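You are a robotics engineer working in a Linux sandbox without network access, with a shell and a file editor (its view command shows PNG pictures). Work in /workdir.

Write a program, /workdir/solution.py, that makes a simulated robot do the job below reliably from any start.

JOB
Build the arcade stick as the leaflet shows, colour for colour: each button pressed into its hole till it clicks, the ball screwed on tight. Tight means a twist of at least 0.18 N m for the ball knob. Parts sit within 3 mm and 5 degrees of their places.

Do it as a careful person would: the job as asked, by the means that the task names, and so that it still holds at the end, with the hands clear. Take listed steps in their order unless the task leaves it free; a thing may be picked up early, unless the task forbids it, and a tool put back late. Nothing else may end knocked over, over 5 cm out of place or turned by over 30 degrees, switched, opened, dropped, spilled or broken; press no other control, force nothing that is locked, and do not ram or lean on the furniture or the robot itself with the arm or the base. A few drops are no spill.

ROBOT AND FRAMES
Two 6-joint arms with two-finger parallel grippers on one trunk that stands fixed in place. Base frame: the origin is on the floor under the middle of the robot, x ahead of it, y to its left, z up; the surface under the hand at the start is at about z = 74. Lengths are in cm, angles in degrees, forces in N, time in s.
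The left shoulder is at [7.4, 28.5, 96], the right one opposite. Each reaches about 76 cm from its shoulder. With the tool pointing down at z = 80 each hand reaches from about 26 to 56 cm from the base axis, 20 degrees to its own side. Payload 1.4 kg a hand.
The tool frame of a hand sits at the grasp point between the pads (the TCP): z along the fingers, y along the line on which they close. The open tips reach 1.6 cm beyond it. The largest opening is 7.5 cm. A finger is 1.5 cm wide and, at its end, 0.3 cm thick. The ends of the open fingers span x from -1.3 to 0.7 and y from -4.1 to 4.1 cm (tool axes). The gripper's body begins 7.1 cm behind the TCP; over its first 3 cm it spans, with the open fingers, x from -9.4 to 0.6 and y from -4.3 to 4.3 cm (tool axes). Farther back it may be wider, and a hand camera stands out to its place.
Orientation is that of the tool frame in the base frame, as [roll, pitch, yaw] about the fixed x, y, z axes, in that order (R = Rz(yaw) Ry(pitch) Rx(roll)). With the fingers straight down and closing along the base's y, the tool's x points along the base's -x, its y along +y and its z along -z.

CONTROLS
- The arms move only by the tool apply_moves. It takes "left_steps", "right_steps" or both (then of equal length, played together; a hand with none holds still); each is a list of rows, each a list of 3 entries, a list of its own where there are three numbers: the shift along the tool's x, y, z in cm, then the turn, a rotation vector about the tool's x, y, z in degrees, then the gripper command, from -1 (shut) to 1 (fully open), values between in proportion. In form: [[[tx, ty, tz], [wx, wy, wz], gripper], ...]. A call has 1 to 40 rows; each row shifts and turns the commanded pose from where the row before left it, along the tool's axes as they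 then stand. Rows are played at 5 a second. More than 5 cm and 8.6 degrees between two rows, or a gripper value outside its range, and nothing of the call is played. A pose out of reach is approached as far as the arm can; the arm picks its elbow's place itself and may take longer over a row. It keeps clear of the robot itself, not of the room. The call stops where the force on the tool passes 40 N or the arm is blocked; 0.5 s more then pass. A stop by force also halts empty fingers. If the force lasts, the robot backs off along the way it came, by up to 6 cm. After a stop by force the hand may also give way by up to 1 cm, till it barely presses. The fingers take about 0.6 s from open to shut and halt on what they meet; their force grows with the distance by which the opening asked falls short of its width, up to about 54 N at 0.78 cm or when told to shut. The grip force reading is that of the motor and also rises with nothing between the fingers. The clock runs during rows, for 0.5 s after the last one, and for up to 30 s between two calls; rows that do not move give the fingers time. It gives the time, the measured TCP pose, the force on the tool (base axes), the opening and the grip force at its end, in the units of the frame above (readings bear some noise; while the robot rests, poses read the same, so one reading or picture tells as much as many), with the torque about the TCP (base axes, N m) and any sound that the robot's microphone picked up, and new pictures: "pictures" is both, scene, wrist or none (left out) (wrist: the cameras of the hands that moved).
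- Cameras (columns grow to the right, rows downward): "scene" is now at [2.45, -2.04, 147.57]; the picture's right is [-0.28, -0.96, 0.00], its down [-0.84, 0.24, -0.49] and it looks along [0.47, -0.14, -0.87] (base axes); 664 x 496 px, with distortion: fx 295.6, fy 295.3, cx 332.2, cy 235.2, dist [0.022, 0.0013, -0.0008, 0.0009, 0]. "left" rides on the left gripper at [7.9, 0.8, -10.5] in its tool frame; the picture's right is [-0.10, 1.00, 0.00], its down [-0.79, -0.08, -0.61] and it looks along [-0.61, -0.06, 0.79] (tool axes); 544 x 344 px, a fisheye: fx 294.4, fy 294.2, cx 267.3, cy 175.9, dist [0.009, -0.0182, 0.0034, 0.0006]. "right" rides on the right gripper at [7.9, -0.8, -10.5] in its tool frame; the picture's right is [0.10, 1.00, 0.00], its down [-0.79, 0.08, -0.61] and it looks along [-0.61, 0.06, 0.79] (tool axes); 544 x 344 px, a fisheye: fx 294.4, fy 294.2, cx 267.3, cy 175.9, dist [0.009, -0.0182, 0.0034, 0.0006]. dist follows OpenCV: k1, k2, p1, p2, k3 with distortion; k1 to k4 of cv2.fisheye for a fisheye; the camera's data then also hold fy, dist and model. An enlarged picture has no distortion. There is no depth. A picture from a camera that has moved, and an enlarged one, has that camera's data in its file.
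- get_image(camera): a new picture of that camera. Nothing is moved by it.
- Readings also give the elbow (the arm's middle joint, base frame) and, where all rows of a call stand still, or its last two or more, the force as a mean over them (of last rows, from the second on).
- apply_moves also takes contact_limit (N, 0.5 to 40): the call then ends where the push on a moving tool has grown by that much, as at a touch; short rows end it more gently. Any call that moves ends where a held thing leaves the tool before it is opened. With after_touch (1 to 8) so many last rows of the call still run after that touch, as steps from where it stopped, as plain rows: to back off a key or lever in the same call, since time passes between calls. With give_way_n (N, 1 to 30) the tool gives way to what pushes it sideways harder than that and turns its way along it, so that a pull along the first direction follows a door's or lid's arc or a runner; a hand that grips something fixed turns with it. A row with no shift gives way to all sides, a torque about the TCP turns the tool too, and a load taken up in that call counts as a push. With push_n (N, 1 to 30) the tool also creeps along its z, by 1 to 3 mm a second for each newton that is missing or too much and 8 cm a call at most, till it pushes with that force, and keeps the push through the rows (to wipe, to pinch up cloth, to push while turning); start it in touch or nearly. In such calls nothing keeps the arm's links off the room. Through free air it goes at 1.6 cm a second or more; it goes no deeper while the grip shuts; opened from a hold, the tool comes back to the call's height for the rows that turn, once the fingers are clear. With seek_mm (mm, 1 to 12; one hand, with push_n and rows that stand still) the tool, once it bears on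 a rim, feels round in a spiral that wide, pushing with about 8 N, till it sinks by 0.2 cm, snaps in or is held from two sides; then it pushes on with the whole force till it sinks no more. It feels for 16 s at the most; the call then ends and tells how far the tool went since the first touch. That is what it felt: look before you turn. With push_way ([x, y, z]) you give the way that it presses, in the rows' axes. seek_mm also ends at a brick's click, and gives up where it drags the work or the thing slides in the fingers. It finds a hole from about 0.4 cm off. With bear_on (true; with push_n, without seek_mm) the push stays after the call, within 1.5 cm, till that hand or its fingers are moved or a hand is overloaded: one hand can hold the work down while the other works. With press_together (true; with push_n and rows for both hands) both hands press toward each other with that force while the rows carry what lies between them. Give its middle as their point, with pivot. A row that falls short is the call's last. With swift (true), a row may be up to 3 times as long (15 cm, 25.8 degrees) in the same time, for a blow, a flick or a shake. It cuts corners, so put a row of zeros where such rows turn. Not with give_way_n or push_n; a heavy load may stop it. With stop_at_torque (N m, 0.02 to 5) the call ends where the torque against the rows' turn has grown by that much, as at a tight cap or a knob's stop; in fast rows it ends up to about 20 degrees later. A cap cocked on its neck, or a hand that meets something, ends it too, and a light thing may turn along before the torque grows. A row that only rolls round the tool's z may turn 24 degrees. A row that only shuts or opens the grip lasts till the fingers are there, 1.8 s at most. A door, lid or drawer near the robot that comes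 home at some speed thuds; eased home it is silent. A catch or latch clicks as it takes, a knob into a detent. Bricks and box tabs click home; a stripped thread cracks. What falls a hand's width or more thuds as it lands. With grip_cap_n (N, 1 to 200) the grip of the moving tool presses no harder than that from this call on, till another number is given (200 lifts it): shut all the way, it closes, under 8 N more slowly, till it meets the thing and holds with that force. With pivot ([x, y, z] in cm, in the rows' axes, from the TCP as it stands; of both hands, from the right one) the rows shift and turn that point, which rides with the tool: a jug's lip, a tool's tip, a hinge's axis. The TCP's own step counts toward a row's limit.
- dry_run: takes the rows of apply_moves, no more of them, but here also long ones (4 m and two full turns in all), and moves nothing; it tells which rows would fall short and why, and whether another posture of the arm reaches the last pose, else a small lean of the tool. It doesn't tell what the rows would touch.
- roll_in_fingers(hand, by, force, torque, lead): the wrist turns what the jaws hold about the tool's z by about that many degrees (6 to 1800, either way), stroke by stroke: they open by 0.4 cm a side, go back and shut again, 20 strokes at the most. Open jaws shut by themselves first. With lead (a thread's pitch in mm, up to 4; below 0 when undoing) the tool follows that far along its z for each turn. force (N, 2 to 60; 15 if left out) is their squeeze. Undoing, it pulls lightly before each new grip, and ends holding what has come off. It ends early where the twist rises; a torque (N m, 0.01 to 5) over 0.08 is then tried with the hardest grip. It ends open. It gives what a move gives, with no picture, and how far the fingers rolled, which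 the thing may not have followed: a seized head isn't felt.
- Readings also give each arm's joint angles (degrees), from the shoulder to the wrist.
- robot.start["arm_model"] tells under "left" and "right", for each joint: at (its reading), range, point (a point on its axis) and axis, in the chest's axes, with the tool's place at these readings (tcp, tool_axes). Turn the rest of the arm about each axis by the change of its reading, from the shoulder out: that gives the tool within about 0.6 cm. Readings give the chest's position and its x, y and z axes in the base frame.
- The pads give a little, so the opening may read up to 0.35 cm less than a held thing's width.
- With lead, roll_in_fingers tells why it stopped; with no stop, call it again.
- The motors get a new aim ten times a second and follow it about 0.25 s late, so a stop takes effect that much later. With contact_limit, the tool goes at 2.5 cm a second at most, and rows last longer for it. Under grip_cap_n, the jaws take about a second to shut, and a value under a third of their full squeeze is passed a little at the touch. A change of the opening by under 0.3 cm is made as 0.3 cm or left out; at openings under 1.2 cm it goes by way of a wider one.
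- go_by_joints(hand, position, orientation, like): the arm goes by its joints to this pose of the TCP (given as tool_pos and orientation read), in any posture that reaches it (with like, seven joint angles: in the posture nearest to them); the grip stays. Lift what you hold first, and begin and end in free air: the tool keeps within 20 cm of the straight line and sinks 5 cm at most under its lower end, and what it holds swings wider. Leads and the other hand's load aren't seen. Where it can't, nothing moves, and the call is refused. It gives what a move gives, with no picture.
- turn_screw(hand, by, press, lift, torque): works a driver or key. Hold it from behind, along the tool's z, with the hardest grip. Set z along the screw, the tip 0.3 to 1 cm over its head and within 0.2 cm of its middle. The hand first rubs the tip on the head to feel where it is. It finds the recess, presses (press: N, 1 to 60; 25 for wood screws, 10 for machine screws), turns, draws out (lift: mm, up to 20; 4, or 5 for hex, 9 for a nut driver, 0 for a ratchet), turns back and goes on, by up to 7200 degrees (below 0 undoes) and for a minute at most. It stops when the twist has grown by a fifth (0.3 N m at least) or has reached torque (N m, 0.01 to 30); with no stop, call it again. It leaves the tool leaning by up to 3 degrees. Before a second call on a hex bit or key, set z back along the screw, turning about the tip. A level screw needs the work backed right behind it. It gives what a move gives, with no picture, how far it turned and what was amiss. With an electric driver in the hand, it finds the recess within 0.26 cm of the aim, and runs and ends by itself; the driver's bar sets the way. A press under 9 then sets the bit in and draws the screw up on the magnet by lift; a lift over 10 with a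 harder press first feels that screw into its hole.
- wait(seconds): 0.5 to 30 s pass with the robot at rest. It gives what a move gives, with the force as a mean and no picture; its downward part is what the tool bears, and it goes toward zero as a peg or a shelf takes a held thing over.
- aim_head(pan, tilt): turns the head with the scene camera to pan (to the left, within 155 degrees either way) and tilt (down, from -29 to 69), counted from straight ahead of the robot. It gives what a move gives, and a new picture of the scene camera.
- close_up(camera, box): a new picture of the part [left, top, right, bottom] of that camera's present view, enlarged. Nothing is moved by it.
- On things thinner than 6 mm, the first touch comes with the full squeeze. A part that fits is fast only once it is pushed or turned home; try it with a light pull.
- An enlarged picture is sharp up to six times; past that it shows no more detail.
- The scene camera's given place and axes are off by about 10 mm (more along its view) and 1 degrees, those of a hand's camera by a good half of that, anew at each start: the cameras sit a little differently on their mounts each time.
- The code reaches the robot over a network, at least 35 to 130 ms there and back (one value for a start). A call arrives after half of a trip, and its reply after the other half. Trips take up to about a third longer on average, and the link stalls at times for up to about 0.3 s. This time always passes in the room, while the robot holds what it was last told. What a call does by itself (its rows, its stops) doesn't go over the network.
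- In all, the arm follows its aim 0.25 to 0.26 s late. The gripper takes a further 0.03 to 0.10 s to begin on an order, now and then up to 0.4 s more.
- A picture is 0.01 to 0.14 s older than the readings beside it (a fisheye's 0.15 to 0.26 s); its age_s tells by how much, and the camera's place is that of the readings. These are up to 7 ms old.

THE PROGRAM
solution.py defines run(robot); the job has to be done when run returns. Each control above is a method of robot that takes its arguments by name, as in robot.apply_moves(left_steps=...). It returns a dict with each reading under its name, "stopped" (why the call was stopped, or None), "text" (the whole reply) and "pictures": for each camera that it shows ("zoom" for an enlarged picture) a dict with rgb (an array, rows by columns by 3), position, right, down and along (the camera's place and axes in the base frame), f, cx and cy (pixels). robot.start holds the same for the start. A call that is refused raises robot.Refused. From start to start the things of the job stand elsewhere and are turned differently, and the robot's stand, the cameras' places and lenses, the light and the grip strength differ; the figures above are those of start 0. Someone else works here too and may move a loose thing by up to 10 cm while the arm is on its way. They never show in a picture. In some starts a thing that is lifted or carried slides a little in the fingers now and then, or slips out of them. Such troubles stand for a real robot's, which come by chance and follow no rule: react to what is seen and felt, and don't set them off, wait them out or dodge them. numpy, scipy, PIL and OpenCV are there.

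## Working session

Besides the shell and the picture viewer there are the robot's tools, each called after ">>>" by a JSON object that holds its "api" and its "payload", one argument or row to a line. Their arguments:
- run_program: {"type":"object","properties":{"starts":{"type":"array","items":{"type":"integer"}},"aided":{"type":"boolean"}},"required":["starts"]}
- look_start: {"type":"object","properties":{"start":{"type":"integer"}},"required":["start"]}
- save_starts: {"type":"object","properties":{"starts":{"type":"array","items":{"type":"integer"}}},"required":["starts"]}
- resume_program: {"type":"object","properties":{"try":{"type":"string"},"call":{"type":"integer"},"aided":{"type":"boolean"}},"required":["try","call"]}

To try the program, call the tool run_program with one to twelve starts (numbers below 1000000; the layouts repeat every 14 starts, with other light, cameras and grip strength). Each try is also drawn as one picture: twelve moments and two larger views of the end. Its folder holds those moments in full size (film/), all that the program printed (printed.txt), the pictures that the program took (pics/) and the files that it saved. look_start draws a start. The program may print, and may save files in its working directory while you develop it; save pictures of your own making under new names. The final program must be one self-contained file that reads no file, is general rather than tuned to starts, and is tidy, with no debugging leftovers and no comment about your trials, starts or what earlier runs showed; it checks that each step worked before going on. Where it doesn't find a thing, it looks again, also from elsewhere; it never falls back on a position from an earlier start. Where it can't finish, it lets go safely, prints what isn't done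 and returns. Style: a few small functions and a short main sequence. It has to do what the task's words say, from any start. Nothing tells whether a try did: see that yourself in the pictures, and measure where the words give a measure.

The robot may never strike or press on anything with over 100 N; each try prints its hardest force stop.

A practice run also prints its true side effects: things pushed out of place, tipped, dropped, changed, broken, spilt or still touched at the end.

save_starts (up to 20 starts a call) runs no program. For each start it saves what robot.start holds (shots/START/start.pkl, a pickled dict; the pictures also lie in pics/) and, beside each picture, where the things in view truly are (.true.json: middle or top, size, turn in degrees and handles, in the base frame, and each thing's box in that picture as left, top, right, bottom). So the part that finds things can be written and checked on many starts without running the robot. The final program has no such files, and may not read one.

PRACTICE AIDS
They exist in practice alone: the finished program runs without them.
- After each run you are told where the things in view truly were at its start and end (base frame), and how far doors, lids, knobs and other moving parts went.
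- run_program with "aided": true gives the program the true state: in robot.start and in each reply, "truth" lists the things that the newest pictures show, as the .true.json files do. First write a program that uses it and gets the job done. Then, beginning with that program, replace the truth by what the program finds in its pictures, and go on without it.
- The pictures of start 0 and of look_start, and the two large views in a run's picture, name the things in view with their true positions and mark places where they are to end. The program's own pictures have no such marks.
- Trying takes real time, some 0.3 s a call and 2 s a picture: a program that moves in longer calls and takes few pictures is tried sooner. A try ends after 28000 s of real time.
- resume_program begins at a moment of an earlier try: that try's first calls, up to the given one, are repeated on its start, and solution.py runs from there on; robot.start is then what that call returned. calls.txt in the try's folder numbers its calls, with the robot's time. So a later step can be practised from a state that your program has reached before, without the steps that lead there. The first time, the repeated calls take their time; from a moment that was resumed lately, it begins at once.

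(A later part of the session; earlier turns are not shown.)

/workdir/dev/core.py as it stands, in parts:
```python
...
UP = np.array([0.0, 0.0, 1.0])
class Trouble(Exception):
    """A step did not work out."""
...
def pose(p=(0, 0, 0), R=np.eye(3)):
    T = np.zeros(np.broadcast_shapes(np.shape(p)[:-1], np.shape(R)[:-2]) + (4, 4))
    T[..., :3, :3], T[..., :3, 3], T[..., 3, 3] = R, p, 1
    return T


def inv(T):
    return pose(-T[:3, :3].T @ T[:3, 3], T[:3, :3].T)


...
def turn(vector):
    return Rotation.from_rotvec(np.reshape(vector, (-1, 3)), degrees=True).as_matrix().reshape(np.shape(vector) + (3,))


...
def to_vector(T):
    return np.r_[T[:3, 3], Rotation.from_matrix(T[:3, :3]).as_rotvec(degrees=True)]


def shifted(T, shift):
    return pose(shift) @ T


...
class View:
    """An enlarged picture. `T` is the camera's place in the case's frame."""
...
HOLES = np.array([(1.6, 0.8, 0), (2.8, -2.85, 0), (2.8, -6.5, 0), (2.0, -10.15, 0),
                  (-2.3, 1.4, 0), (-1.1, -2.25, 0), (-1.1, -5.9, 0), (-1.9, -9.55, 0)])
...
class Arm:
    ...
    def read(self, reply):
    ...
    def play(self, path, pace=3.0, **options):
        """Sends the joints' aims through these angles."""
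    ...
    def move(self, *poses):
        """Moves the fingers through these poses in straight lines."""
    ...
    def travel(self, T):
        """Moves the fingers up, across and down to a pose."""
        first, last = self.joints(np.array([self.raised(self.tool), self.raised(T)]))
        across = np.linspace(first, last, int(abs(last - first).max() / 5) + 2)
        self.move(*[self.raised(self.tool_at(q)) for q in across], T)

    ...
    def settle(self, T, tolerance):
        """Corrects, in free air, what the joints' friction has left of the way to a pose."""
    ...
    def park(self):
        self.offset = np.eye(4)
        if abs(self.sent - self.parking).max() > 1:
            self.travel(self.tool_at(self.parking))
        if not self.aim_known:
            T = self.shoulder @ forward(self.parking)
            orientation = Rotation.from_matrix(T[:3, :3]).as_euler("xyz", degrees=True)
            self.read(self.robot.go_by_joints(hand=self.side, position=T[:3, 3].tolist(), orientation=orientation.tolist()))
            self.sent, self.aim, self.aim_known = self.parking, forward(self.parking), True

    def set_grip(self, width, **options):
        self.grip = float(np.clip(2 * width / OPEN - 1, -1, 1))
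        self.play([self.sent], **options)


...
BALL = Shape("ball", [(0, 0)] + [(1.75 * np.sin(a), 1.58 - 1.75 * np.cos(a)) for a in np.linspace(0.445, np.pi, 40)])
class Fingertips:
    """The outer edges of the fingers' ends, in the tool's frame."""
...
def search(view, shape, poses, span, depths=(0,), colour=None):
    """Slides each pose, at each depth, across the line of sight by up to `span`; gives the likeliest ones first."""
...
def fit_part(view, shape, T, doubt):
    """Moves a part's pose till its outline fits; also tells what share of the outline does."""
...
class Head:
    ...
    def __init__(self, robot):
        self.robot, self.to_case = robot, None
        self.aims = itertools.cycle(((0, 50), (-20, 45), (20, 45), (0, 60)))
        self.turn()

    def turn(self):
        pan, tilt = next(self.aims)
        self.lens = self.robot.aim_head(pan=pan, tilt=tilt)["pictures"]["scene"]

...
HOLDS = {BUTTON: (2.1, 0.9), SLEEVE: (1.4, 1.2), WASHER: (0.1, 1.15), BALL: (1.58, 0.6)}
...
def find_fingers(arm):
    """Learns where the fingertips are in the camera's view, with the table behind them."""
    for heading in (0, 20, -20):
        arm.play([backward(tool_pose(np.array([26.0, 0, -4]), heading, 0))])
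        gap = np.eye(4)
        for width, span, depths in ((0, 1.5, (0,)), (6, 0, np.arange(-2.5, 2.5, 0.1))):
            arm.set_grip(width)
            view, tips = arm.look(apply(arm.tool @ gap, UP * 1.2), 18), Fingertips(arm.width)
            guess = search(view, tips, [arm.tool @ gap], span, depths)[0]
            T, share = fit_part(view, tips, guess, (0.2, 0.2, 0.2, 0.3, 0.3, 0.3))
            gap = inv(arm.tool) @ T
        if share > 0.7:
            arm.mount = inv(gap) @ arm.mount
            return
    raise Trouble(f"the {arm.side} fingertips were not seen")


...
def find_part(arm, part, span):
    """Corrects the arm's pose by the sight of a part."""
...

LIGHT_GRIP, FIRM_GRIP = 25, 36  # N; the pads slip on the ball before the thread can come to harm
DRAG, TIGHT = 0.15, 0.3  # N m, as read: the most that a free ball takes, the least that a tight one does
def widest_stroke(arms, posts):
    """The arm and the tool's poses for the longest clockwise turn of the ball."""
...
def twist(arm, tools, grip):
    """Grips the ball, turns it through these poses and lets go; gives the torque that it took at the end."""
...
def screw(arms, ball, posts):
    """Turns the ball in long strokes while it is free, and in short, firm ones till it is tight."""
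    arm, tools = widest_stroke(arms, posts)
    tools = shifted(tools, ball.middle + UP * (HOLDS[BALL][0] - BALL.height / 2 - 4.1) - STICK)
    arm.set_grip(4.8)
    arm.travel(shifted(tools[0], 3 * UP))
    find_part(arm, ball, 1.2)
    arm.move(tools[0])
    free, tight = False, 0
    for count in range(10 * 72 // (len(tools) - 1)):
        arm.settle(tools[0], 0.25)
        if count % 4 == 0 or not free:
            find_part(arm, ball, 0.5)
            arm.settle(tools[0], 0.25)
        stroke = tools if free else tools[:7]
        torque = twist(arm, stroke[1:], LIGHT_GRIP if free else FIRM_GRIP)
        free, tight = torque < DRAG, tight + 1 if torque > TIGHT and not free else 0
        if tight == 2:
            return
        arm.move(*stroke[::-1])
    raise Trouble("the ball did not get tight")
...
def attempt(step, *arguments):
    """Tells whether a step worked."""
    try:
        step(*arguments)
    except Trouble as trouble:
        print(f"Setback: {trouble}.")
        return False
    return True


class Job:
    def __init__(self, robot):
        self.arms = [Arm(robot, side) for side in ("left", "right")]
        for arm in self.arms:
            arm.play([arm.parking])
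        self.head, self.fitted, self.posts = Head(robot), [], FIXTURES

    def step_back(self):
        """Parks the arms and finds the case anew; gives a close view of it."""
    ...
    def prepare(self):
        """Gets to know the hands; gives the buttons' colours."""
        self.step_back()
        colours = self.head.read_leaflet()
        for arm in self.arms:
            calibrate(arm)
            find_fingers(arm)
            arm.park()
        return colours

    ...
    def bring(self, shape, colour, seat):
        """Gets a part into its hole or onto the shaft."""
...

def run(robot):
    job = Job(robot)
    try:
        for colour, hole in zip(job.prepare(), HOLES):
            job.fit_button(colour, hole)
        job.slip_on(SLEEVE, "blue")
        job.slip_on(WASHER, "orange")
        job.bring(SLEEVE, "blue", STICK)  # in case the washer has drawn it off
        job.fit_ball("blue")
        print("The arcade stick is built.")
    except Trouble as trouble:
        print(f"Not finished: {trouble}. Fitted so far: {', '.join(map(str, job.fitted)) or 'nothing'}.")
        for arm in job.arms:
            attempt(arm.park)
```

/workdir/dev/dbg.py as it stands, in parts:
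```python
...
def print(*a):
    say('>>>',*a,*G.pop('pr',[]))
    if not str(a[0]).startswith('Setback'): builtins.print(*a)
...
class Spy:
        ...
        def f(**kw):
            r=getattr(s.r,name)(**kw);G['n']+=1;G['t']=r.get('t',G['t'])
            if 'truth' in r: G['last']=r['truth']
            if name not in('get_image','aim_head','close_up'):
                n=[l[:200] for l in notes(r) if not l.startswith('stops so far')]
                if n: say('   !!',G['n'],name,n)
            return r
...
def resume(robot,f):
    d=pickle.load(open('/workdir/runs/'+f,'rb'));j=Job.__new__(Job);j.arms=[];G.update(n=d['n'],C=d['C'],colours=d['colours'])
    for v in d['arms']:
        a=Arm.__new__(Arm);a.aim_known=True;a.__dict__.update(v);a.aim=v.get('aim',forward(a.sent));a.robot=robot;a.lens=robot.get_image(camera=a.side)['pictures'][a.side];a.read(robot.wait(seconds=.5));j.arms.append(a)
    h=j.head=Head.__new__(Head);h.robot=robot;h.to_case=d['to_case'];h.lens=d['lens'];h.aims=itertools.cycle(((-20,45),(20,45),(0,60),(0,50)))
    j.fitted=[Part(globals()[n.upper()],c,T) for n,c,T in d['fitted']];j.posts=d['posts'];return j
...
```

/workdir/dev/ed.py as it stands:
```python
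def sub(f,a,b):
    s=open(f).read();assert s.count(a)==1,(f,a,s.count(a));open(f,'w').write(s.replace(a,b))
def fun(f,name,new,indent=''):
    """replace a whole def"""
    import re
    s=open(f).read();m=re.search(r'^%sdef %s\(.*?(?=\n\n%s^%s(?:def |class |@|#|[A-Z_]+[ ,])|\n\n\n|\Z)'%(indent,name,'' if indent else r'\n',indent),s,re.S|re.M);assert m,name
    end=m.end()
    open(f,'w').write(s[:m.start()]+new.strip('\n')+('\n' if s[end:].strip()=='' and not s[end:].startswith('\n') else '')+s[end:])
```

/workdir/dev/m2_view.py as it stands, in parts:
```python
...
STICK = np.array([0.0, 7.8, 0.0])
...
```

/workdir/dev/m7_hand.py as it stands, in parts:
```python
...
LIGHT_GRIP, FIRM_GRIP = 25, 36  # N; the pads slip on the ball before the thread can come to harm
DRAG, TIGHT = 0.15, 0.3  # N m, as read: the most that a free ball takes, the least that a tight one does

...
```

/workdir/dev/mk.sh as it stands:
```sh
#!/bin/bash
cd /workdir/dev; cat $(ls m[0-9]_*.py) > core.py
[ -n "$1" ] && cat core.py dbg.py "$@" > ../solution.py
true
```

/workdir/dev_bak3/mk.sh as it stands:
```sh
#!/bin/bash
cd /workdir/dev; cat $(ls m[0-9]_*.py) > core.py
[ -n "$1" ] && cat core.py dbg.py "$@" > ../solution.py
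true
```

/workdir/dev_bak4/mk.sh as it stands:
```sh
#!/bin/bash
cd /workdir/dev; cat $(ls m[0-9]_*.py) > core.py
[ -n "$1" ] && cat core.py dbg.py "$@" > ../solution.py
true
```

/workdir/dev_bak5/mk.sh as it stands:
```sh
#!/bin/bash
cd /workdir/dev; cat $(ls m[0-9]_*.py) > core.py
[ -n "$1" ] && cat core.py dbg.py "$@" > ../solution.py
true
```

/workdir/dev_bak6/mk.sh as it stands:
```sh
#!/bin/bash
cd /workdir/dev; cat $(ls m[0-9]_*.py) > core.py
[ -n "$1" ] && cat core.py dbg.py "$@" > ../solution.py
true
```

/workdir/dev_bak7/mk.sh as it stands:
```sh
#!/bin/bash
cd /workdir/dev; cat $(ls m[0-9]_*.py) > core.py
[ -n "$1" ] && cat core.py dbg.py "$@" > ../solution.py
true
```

View /tmp/a.png

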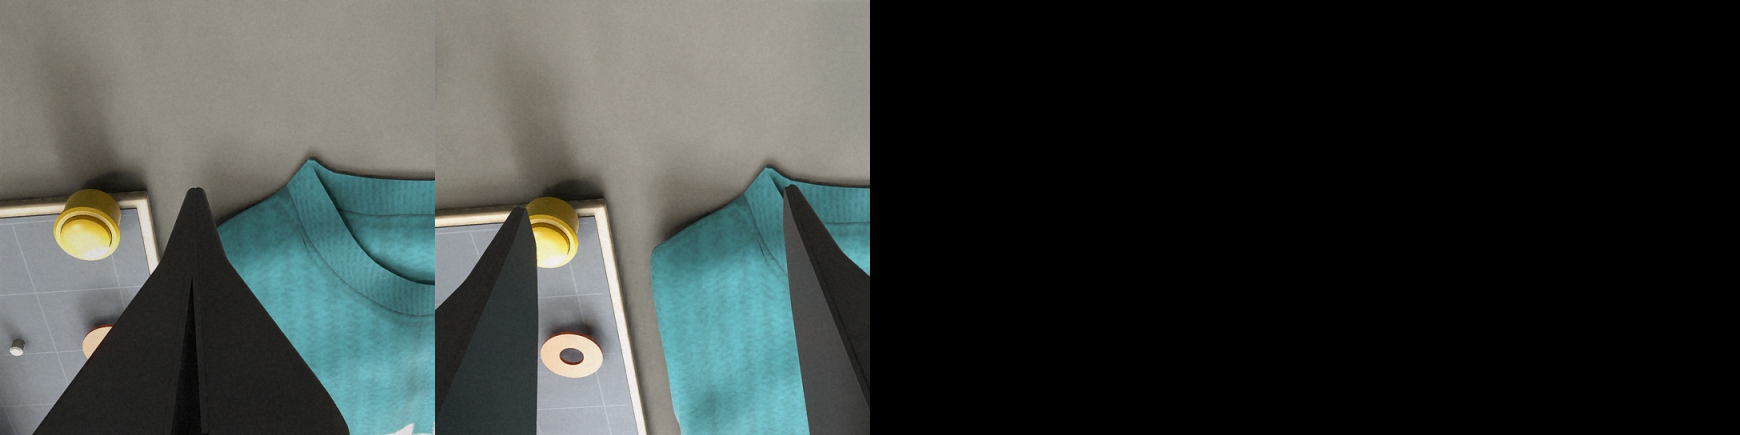

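```bash
cd /workdir/dev; export OMP_NUM_THREADS=1; python3 - <<'E'
from ed import *
sub('m7_hand.py','''((0, 1.5, (0,)), (6, 0, np.arange(-2.5, 2.5, 0.1))):''','''((0, 2.0, np.arange(-1, 1.1, 0.5)), (6, 0.3, np.arange(-2.5, 2.5, 0.1))):''')
sub('m7_hand.py','''            guess = search(view, tips, [arm.tool @ gap], span, depths)[0]
            T, share = fit_part(view, tips, guess, (0.2, 0.2, 0.2, 0.3, 0.3, 0.3))
            gap = inv(arm.tool) @ T
        if share > 0.7:''','''            fits = [fit_part(view, tips, T, (0.2, 0.2, 0.2, 0.3, 0.3, 0.3))
                    for T in search(view, tips, [arm.tool @ gap], span, depths)[:5]]
            T, share = max(fits, key=lambda fit: fit[1])
            gap = inv(arm.tool) @ T
        if share > 0.82:''')
sub('m7_hand.py','''    free, tight = False, 0
    for count in range(10 * 72 // (len(tools) - 1)):''','''    free, tight, grip = False, 0, FIRM_GRIP
    for count in range(12 * 72 // (len(tools) - 1)):''')
sub('m7_hand.py','''        torque = twist(arm, stroke[1:], LIGHT_GRIP if free else FIRM_GRIP)
''','''        torque = twist(arm, stroke[1:], LIGHT_GRIP if free else grip)
        if not free and DRAG < torque < TIGHT:  # the pads slipped too soon
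            grip += 4
''')
E
./mk.sh; cat > x.py <<'E'
from core import *
import json,glob,sys,pickle,re
np.set_printoptions(precision=2,suppress=True,linewidth=200)
def load(f):
    j=json.load(open(f[:-4]+'.json'));j['rgb']=cv2.imread(f)[:,:,::-1];return View(j)
M={s:pose((7.9,-.8*k,-10.5),Rotation.from_matrix(np.array([[.1*k,1,0],[-.79,.08*k,-.61],[-.61,.06*k,.79]]).T).as_matrix()) for s,k in (('right',1),('left',-1))}
B=pose((0,0,20))
for run in sorted(glob.glob('../runs/03[37]*')):
    fs=[f for f in sorted(glob.glob(run+'/pics/0[0-9][0-9]_zoom.png'))];V=[load(f) for f in fs]
    V=[v for v in V if 700<v.f<1100 and 98<v.T[2,3]<106 and abs(v.T[1,3])>25 and abs(v.T[2,2]+.79)<.05];o=[]
    for a,b in zip(V[::2],V[1::2]):
        side='left' if a.T[1,3]>0 else 'right';T=B
        for v,(width,span,depths) in zip((a,b),((0,2.,np.arange(-1,1.1,.5)),(6,.3,np.arange(-2.5,2.5,.1)))):
            v.T=B@M[side];tips=Fingertips(width)
            T,share=max([fit_part(v,tips,T,(0.2,0.2,0.2,0.3,0.3,0.3)) for T in search(v,tips,[T],span,depths)[:5]],key=lambda f:f[1])
        o.append(f'{side[0]} {share:.2f} {to_vector(inv(B)@T)[:3]}')
    print(run[-2:],*o,sep=' | ')
E
python3 x.py
```

```text
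57 | l 1.00 [-0.9   0.36  0.22] | r 0.99 [-0.35  0.11 -0.12]
58 | l 0.99 [-0.34  0.28  1.32] | r 1.00 [-0.15  0.02 -0.13]
59 | l 1.00 [ 0.62 -0.23 -0.62] | r 0.65 [ 0.49 -0.67 -0.22] | r 0.69 [ 0.4  -0.66 -0.04] | r 0.65 [ 0.49 -0.66 -0.24]
60 | l 1.00 [-0.62 -0.11  0.52] | r 0.99 [-0.01  0.45  0.18]
62 | l 1.00 [0.06 0.37 0.24] | r 0.97 [ 0.1   0.24 -0.63]
63 | l 1.00 [-0.28  0.28  0.41] | r 0.96 [-0.35 -0.48 -0.29]
64 | l 1.00 [-0.46 -0.06  0.5 ] | r 1.00 [ 0.07  0.01 -0.12]
65 | l 1.00 [ 0.6  -0.05  0.44] | r 0.91 [ 0.07 -0.64  0.06]
66 | l 0.88 [ 0.31  0.66 -0.21] | r 1.00 [-0.61  0.25 -0.41]
67 | l 0.56 [ 0.55 -0.5  -2.18] | r 1.00 [ 0.53 -0.52  0.49]
68 | l 1.00 [ 0.52 -0.17  0.62] | r 1.00 [-0.13 -0.18 -0.47]
69 | l 1.00 [0.11 0.07 0.18] | r 1.00 [-0.13  0.23 -0.21]
70 | l 1.00 [ 0.76  0.   -0.77] | r 1.00 [0.72 0.04 0.57]
71 | l 1.00 [ 0.67 -0.22 -0.59] | r 1.00 [ 0.6  -1.22 -0.56]
72 | l 0.99 [-0.4  -0.05 -0.54] | r 1.00 [0.47 0.1  0.02]
73 | l 0.99 [-0.01  0.16 -0.06] | r 1.00 [ 0.17  0.15 -0.42]
74 | l 1.00 [ 1.23 -0.37 -1.4 ] | l 1.00 [ 1.2  -0.37 -1.35] | r 1.00 [ 0.84  0.14 -0.3 ]
75 | l 0.99 [ 0.23  0.41 -0.45] | r 1.00 [ 0.48 -0.06 -0.17]
76 | l 1.00 [0.07 0.06 0.07] | r 1.00 [ 0.06 -0.46 -0.54]
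77 | l 1.00 [-0.01 -0.52 -0.57] | r 1.00 [ 0.44 -0.18 -1.73] | r 1.00 [ 0.37 -0.17 -1.63] | r 1.00 [ 0.37 -0.17 -1.62]
81 | l 1.00 [-0.2  -0.4   0.49] | r 1.00 [ 0.24  0.65 -0.12]
82 | l 0.96 [-0.37 -0.46  0.51] | r 1.00 [ 0.39 -0.24 -0.5 ]
83 | l 1.00 [-0.06 -0.15  0.39] | r 1.00 [0.06 0.06 0.37]
87 | l 0.94 [-0.61 -0.35  1.09] | r 1.00 [-0.05 -0.14  0.37]
```

```bash
cd /workdir/dev; python3 - <<'E'
from ed import *
sub('m7_hand.py','''            grip += 4
''','''            grip = min(grip + 4, HARD_GRIP)
''')
sub('m7_hand.py','''LIGHT_GRIP, FIRM_GRIP = 25, 36  # N;''','''LIGHT_GRIP, FIRM_GRIP, HARD_GRIP = 25, 36, 52  # N;''')
sub('m8_job.py','''def run(robot):
    job = Job(robot)
    try:''','''def run(robot):
    job = Job(robot)
    try:''')
sub('m8_job.py','''    except Trouble as trouble:
        print(f"Not finished: {trouble}. Fitted so far: {', '.join(map(str, job.fitted)) or 'nothing'}.")
''','''    except Trouble as trouble:
        parts = [f"button {k + 1}" for k in range(len(HOLES))] + ["sleeve", "washer", "ball"]
        print(f"Given up, as {trouble}. Not done: {', '.join(parts[len(job.fitted):])}.")
''')
sub('m8_job.py','''        for arm in self.arms:
            arm.play([arm.parking])
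        self.head, self.fitted, self.posts''','''        self.head, self.fitted, self.posts''')
sub('m8_job.py','''        """Gets to know the hands; gives the buttons' colours."""
''','''        """Gets to know the hands; gives the buttons' colours."""
        for arm in self.arms:
            arm.play([arm.parking])
        self.head.turn()
''')
sub('m5_scene.py','''        self.robot, self.to_case = robot, None
        self.aims = itertools.cycle(((0, 50), (-20, 45), (20, 45), (0, 60)))
        self.turn()
''','''        self.robot, self.lens, self.to_case = robot, None, None
        self.aims = itertools.cycle(((0, 50), (-20, 45), (20, 45), (0, 60)))
''')
sub('m3_arm.py','''            self.read(self.robot.go_by_joints(hand=self.side, position=T[:3, 3].tolist(), orientation=orientation.tolist()))
''','''            try:
                self.read(self.robot.go_by_joints(hand=self.side, position=T[:3, 3].tolist(),
                                                  orientation=orientation.tolist()))
            except self.robot.Refused as refusal:
                raise Trouble(f"the {self.side} arm could not be parked ({refusal})") from refusal
''')
E
./mk.sh full.py; python3 -c "import ast;ast.parse(open('../solution.py').read())"; sed -n '/^def screw/,$p' m7_hand.py; awk 'length>125' core.py | wc -l
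```

```text
def screw(arms, ball, posts):
    """Turns the ball in long strokes while it is free, and in short, firm ones till it is tight."""
    arm, tools = widest_stroke(arms, posts)
    tools = shifted(tools, ball.middle + UP * (HOLDS[BALL][0] - BALL.height / 2 - 4.1) - STICK)
    arm.set_grip(4.8)
    arm.travel(shifted(tools[0], 3 * UP))
    find_part(arm, ball, 1.2)
    arm.move(tools[0])
    free, tight, grip = False, 0, FIRM_GRIP
    for count in range(12 * 72 // (len(tools) - 1)):
        arm.settle(tools[0], 0.25)
        if count % 4 == 0 or not free:
            find_part(arm, ball, 0.5)
            arm.settle(tools[0], 0.25)
        stroke = tools if free else tools[:7]
        torque = twist(arm, stroke[1:], LIGHT_GRIP if free else grip)
        if not free and DRAG < torque < TIGHT:  # the pads slipped too soon
            grip = min(grip + 4, HARD_GRIP)
        free, tight = torque < DRAG, tight + 1 if torque > TIGHT and not free else 0
        if tight == 2:
            return
        arm.move(*stroke[::-1])
    raise Trouble("the ball did not get tight")
3
```

```bash
cd /workdir; grep -rl "crack" runs/*/printed.txt runs/*/dbg.txt 2>/dev/null | head; grep -h "^    stroke" runs/0*/dbg.txt | awk '{print $2, $4}' | sort -rn | head -12 | tr '\n' ';'; echo; grep -l -E "twist|screw" dev/e*.py; grep -h "heard" runs/0*/dbg.txt | sed 's/.*heard/heard/' | sort | uniq -c | sort -rn | head
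```

```text
1.03 tool;0.95 tool;0.93 36;0.89 36;0.87 tool;0.81 36;0.77 36;0.76 tool;0.72 tool;0.69 tool;0.68 tool;0.68 tool;
dev/e20.py
    310 heard: snap']
     63 heard 
      2 heard: thud']
      2 heard'}
      1 heard: snap', 'stops so far: 2', 'stopped in row 20 (left hand): the arm was blocked (hand on something outside); the commanded pose is now the measured one']
      1 heard: snap', 'stopped in row 30 (left hand): the arm was blocked (hand on something outside); the commanded pose is now the measured one']
      1 heard: snap', 'stopped in row 20 (left hand): the arm was blocked (hand on something outside); the commanded pose is now the measured one']
```

```bash
cd /workdir/dev; ls ../runs/037_start70/ck* | sort -V | tail -2; cat > e22.py <<'E'
def main(robot):
    j=resume(robot,'037_start70/ck%d.pkl'%CK)
    ball=j.bring(BALL,'blue',STICK);posts=j.posts
    arm, tools = widest_stroke(j.arms, posts)
    tools = shifted(tools, ball.middle + UP * (HOLDS[BALL][0] - BALL.height / 2 - 4.1) - STICK)
    arm.set_grip(4.8);arm.travel(shifted(tools[0], 3 * UP));find_part(arm, ball, 1.2);arm.move(tools[0])
    o=[]
    for grip in (36,36,44,44,52,52,52,52,52,52,52,52,25,25):
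        arm.settle(tools[0], 0.25);find_part(arm, ball, 0.5);arm.settle(tools[0], 0.25)
        arm.sounds=''
        o.append(f'{grip}:{twist(arm, tools[1:7], grip):.2f}{arm.sounds}')
        arm.move(*tools[:7][::-1])
    print(*o);j.step_back()
E
CK=$(ls ../runs/037_start70/ck* | sort -V | tail -1 | grep -oP 'ck\K\d+'); echo "CK=$CK" >> e22.py; ./mk.sh e22.py; echo $CK
```

```text
../runs/037_start70/ck602.pkl
../runs/037_start70/ck824.pkl
824
```

>>> {"api": "resume_program", "payload": {
  "try": "037_start70",
  "call": 824,
  "aided": true
}}

```text
start 70: the program ran to its end; ended at 1541 s after 130 calls; force stops 0; side effects: none; picture: runs/038_start70/film.png
truly, at the start (base frame, cm): arcade stick case middle [58.0, -12.0, 79.2], turned -90.0 degrees; shaft sleeve middle [39.8, 0.3, 75.3], turned -46.0 degrees; dust washer middle [51.2, 12.0, 75.8], turned -90.0 degrees; arcade button middle [52.1, -38.9, 76.3], turned -165.0 degrees; arcade button middle [32.5, -2.1, 75.4], turned -154.0 degrees; arcade button middle [35.3, -16.0, 75.4], turned 177.0 degrees; arcade button middle [32.7, -8.4, 75.4], turned -164.0 degrees; arcade button middle [43.4, -42.2, 75.4], turned -12.0 degrees; arcade button middle [32.9, 16.4, 75.4], turned -71.0 degrees; arcade button middle [31.0, 6.2, 75.4], turned 93.0 degrees; arcade button middle [34.7, -37.7, 75.4], turned 161.0 degrees; ball knob middle [35.6, -27.7, 75.7], turned -142.0 degrees; arcade stick work board middle [57.2, -12.0, 74.8], turned -90.0 degrees
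truly, at the end (base frame, cm): arcade stick case middle [58.2, -11.9, 79.2], turned -90.0 degrees; shaft sleeve middle [58.2, -4.1, 81.2], turned -34.0 degrees; dust washer middle [58.2, -4.2, 80.0], turned -112.0 degrees; arcade button middle [59.8, -11.1, 79.3], turned -138.0 degrees; arcade button middle [61.0, -14.7, 79.3], turned 146.0 degrees; arcade button middle [61.0, -18.4, 79.3], turned -175.0 degrees; arcade button middle [57.1, -17.8, 79.3], turned -157.0 degrees; arcade button middle [55.9, -10.5, 79.3], turned 62.0 degrees; arcade button middle [57.1, -14.1, 79.3], turned -146.0 degrees; arcade button middle [60.1, -22.0, 79.3], turned 64.0 degrees; arcade button middle [56.2, -21.4, 79.3], turned -162.0 degrees; ball knob middle [58.2, -4.1, 84.1], turned 165.0 degrees; teal t-shirt middle [60.2, 32.0, 75.1], its own corners (two of the hem, then the upper outer ends) [[44.5, 27.4, 74.9], [44.5, 36.6, 75.0], [54.7, 42.0, 75.0], [54.7, 21.9, 75.0]], the middle of its top edge [41.9, 32.0, 74.2], 28% lying open
36:0.57 36:0.28 44:0.67 44:0.49 52:0.26 52:0.47 52:0.49 52:0.98 52:0.42 52:0.92 52:1.02 52:0.86 25:0.33 25:0.46
```

```bash
cd /workdir/dev; python3 - <<'E'
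from ed import *
sub('m7_hand.py','DRAG, TIGHT = 0.15, 0.3  #','DRAG, TIGHT = 0.15, 0.35  #')
sub('m7_hand.py','''        if not free and DRAG < torque < TIGHT:  # the pads slipped too soon
            grip = min(grip + 4, HARD_GRIP)
        free, tight = torque < DRAG, tight + 1 if torque > TIGHT and not free else 0
''','''        if free or torque < DRAG:
            free, tight = torque < DRAG, 0
        elif torque < TIGHT:  # the pads slipped too soon
            grip = min(grip + 4, HARD_GRIP)
        else:
            tight += 1
''')
E
./mk.sh full.py; python3 -c "import ast;ast.parse(open('../solution.py').read())"
```

```text
(no output)
```

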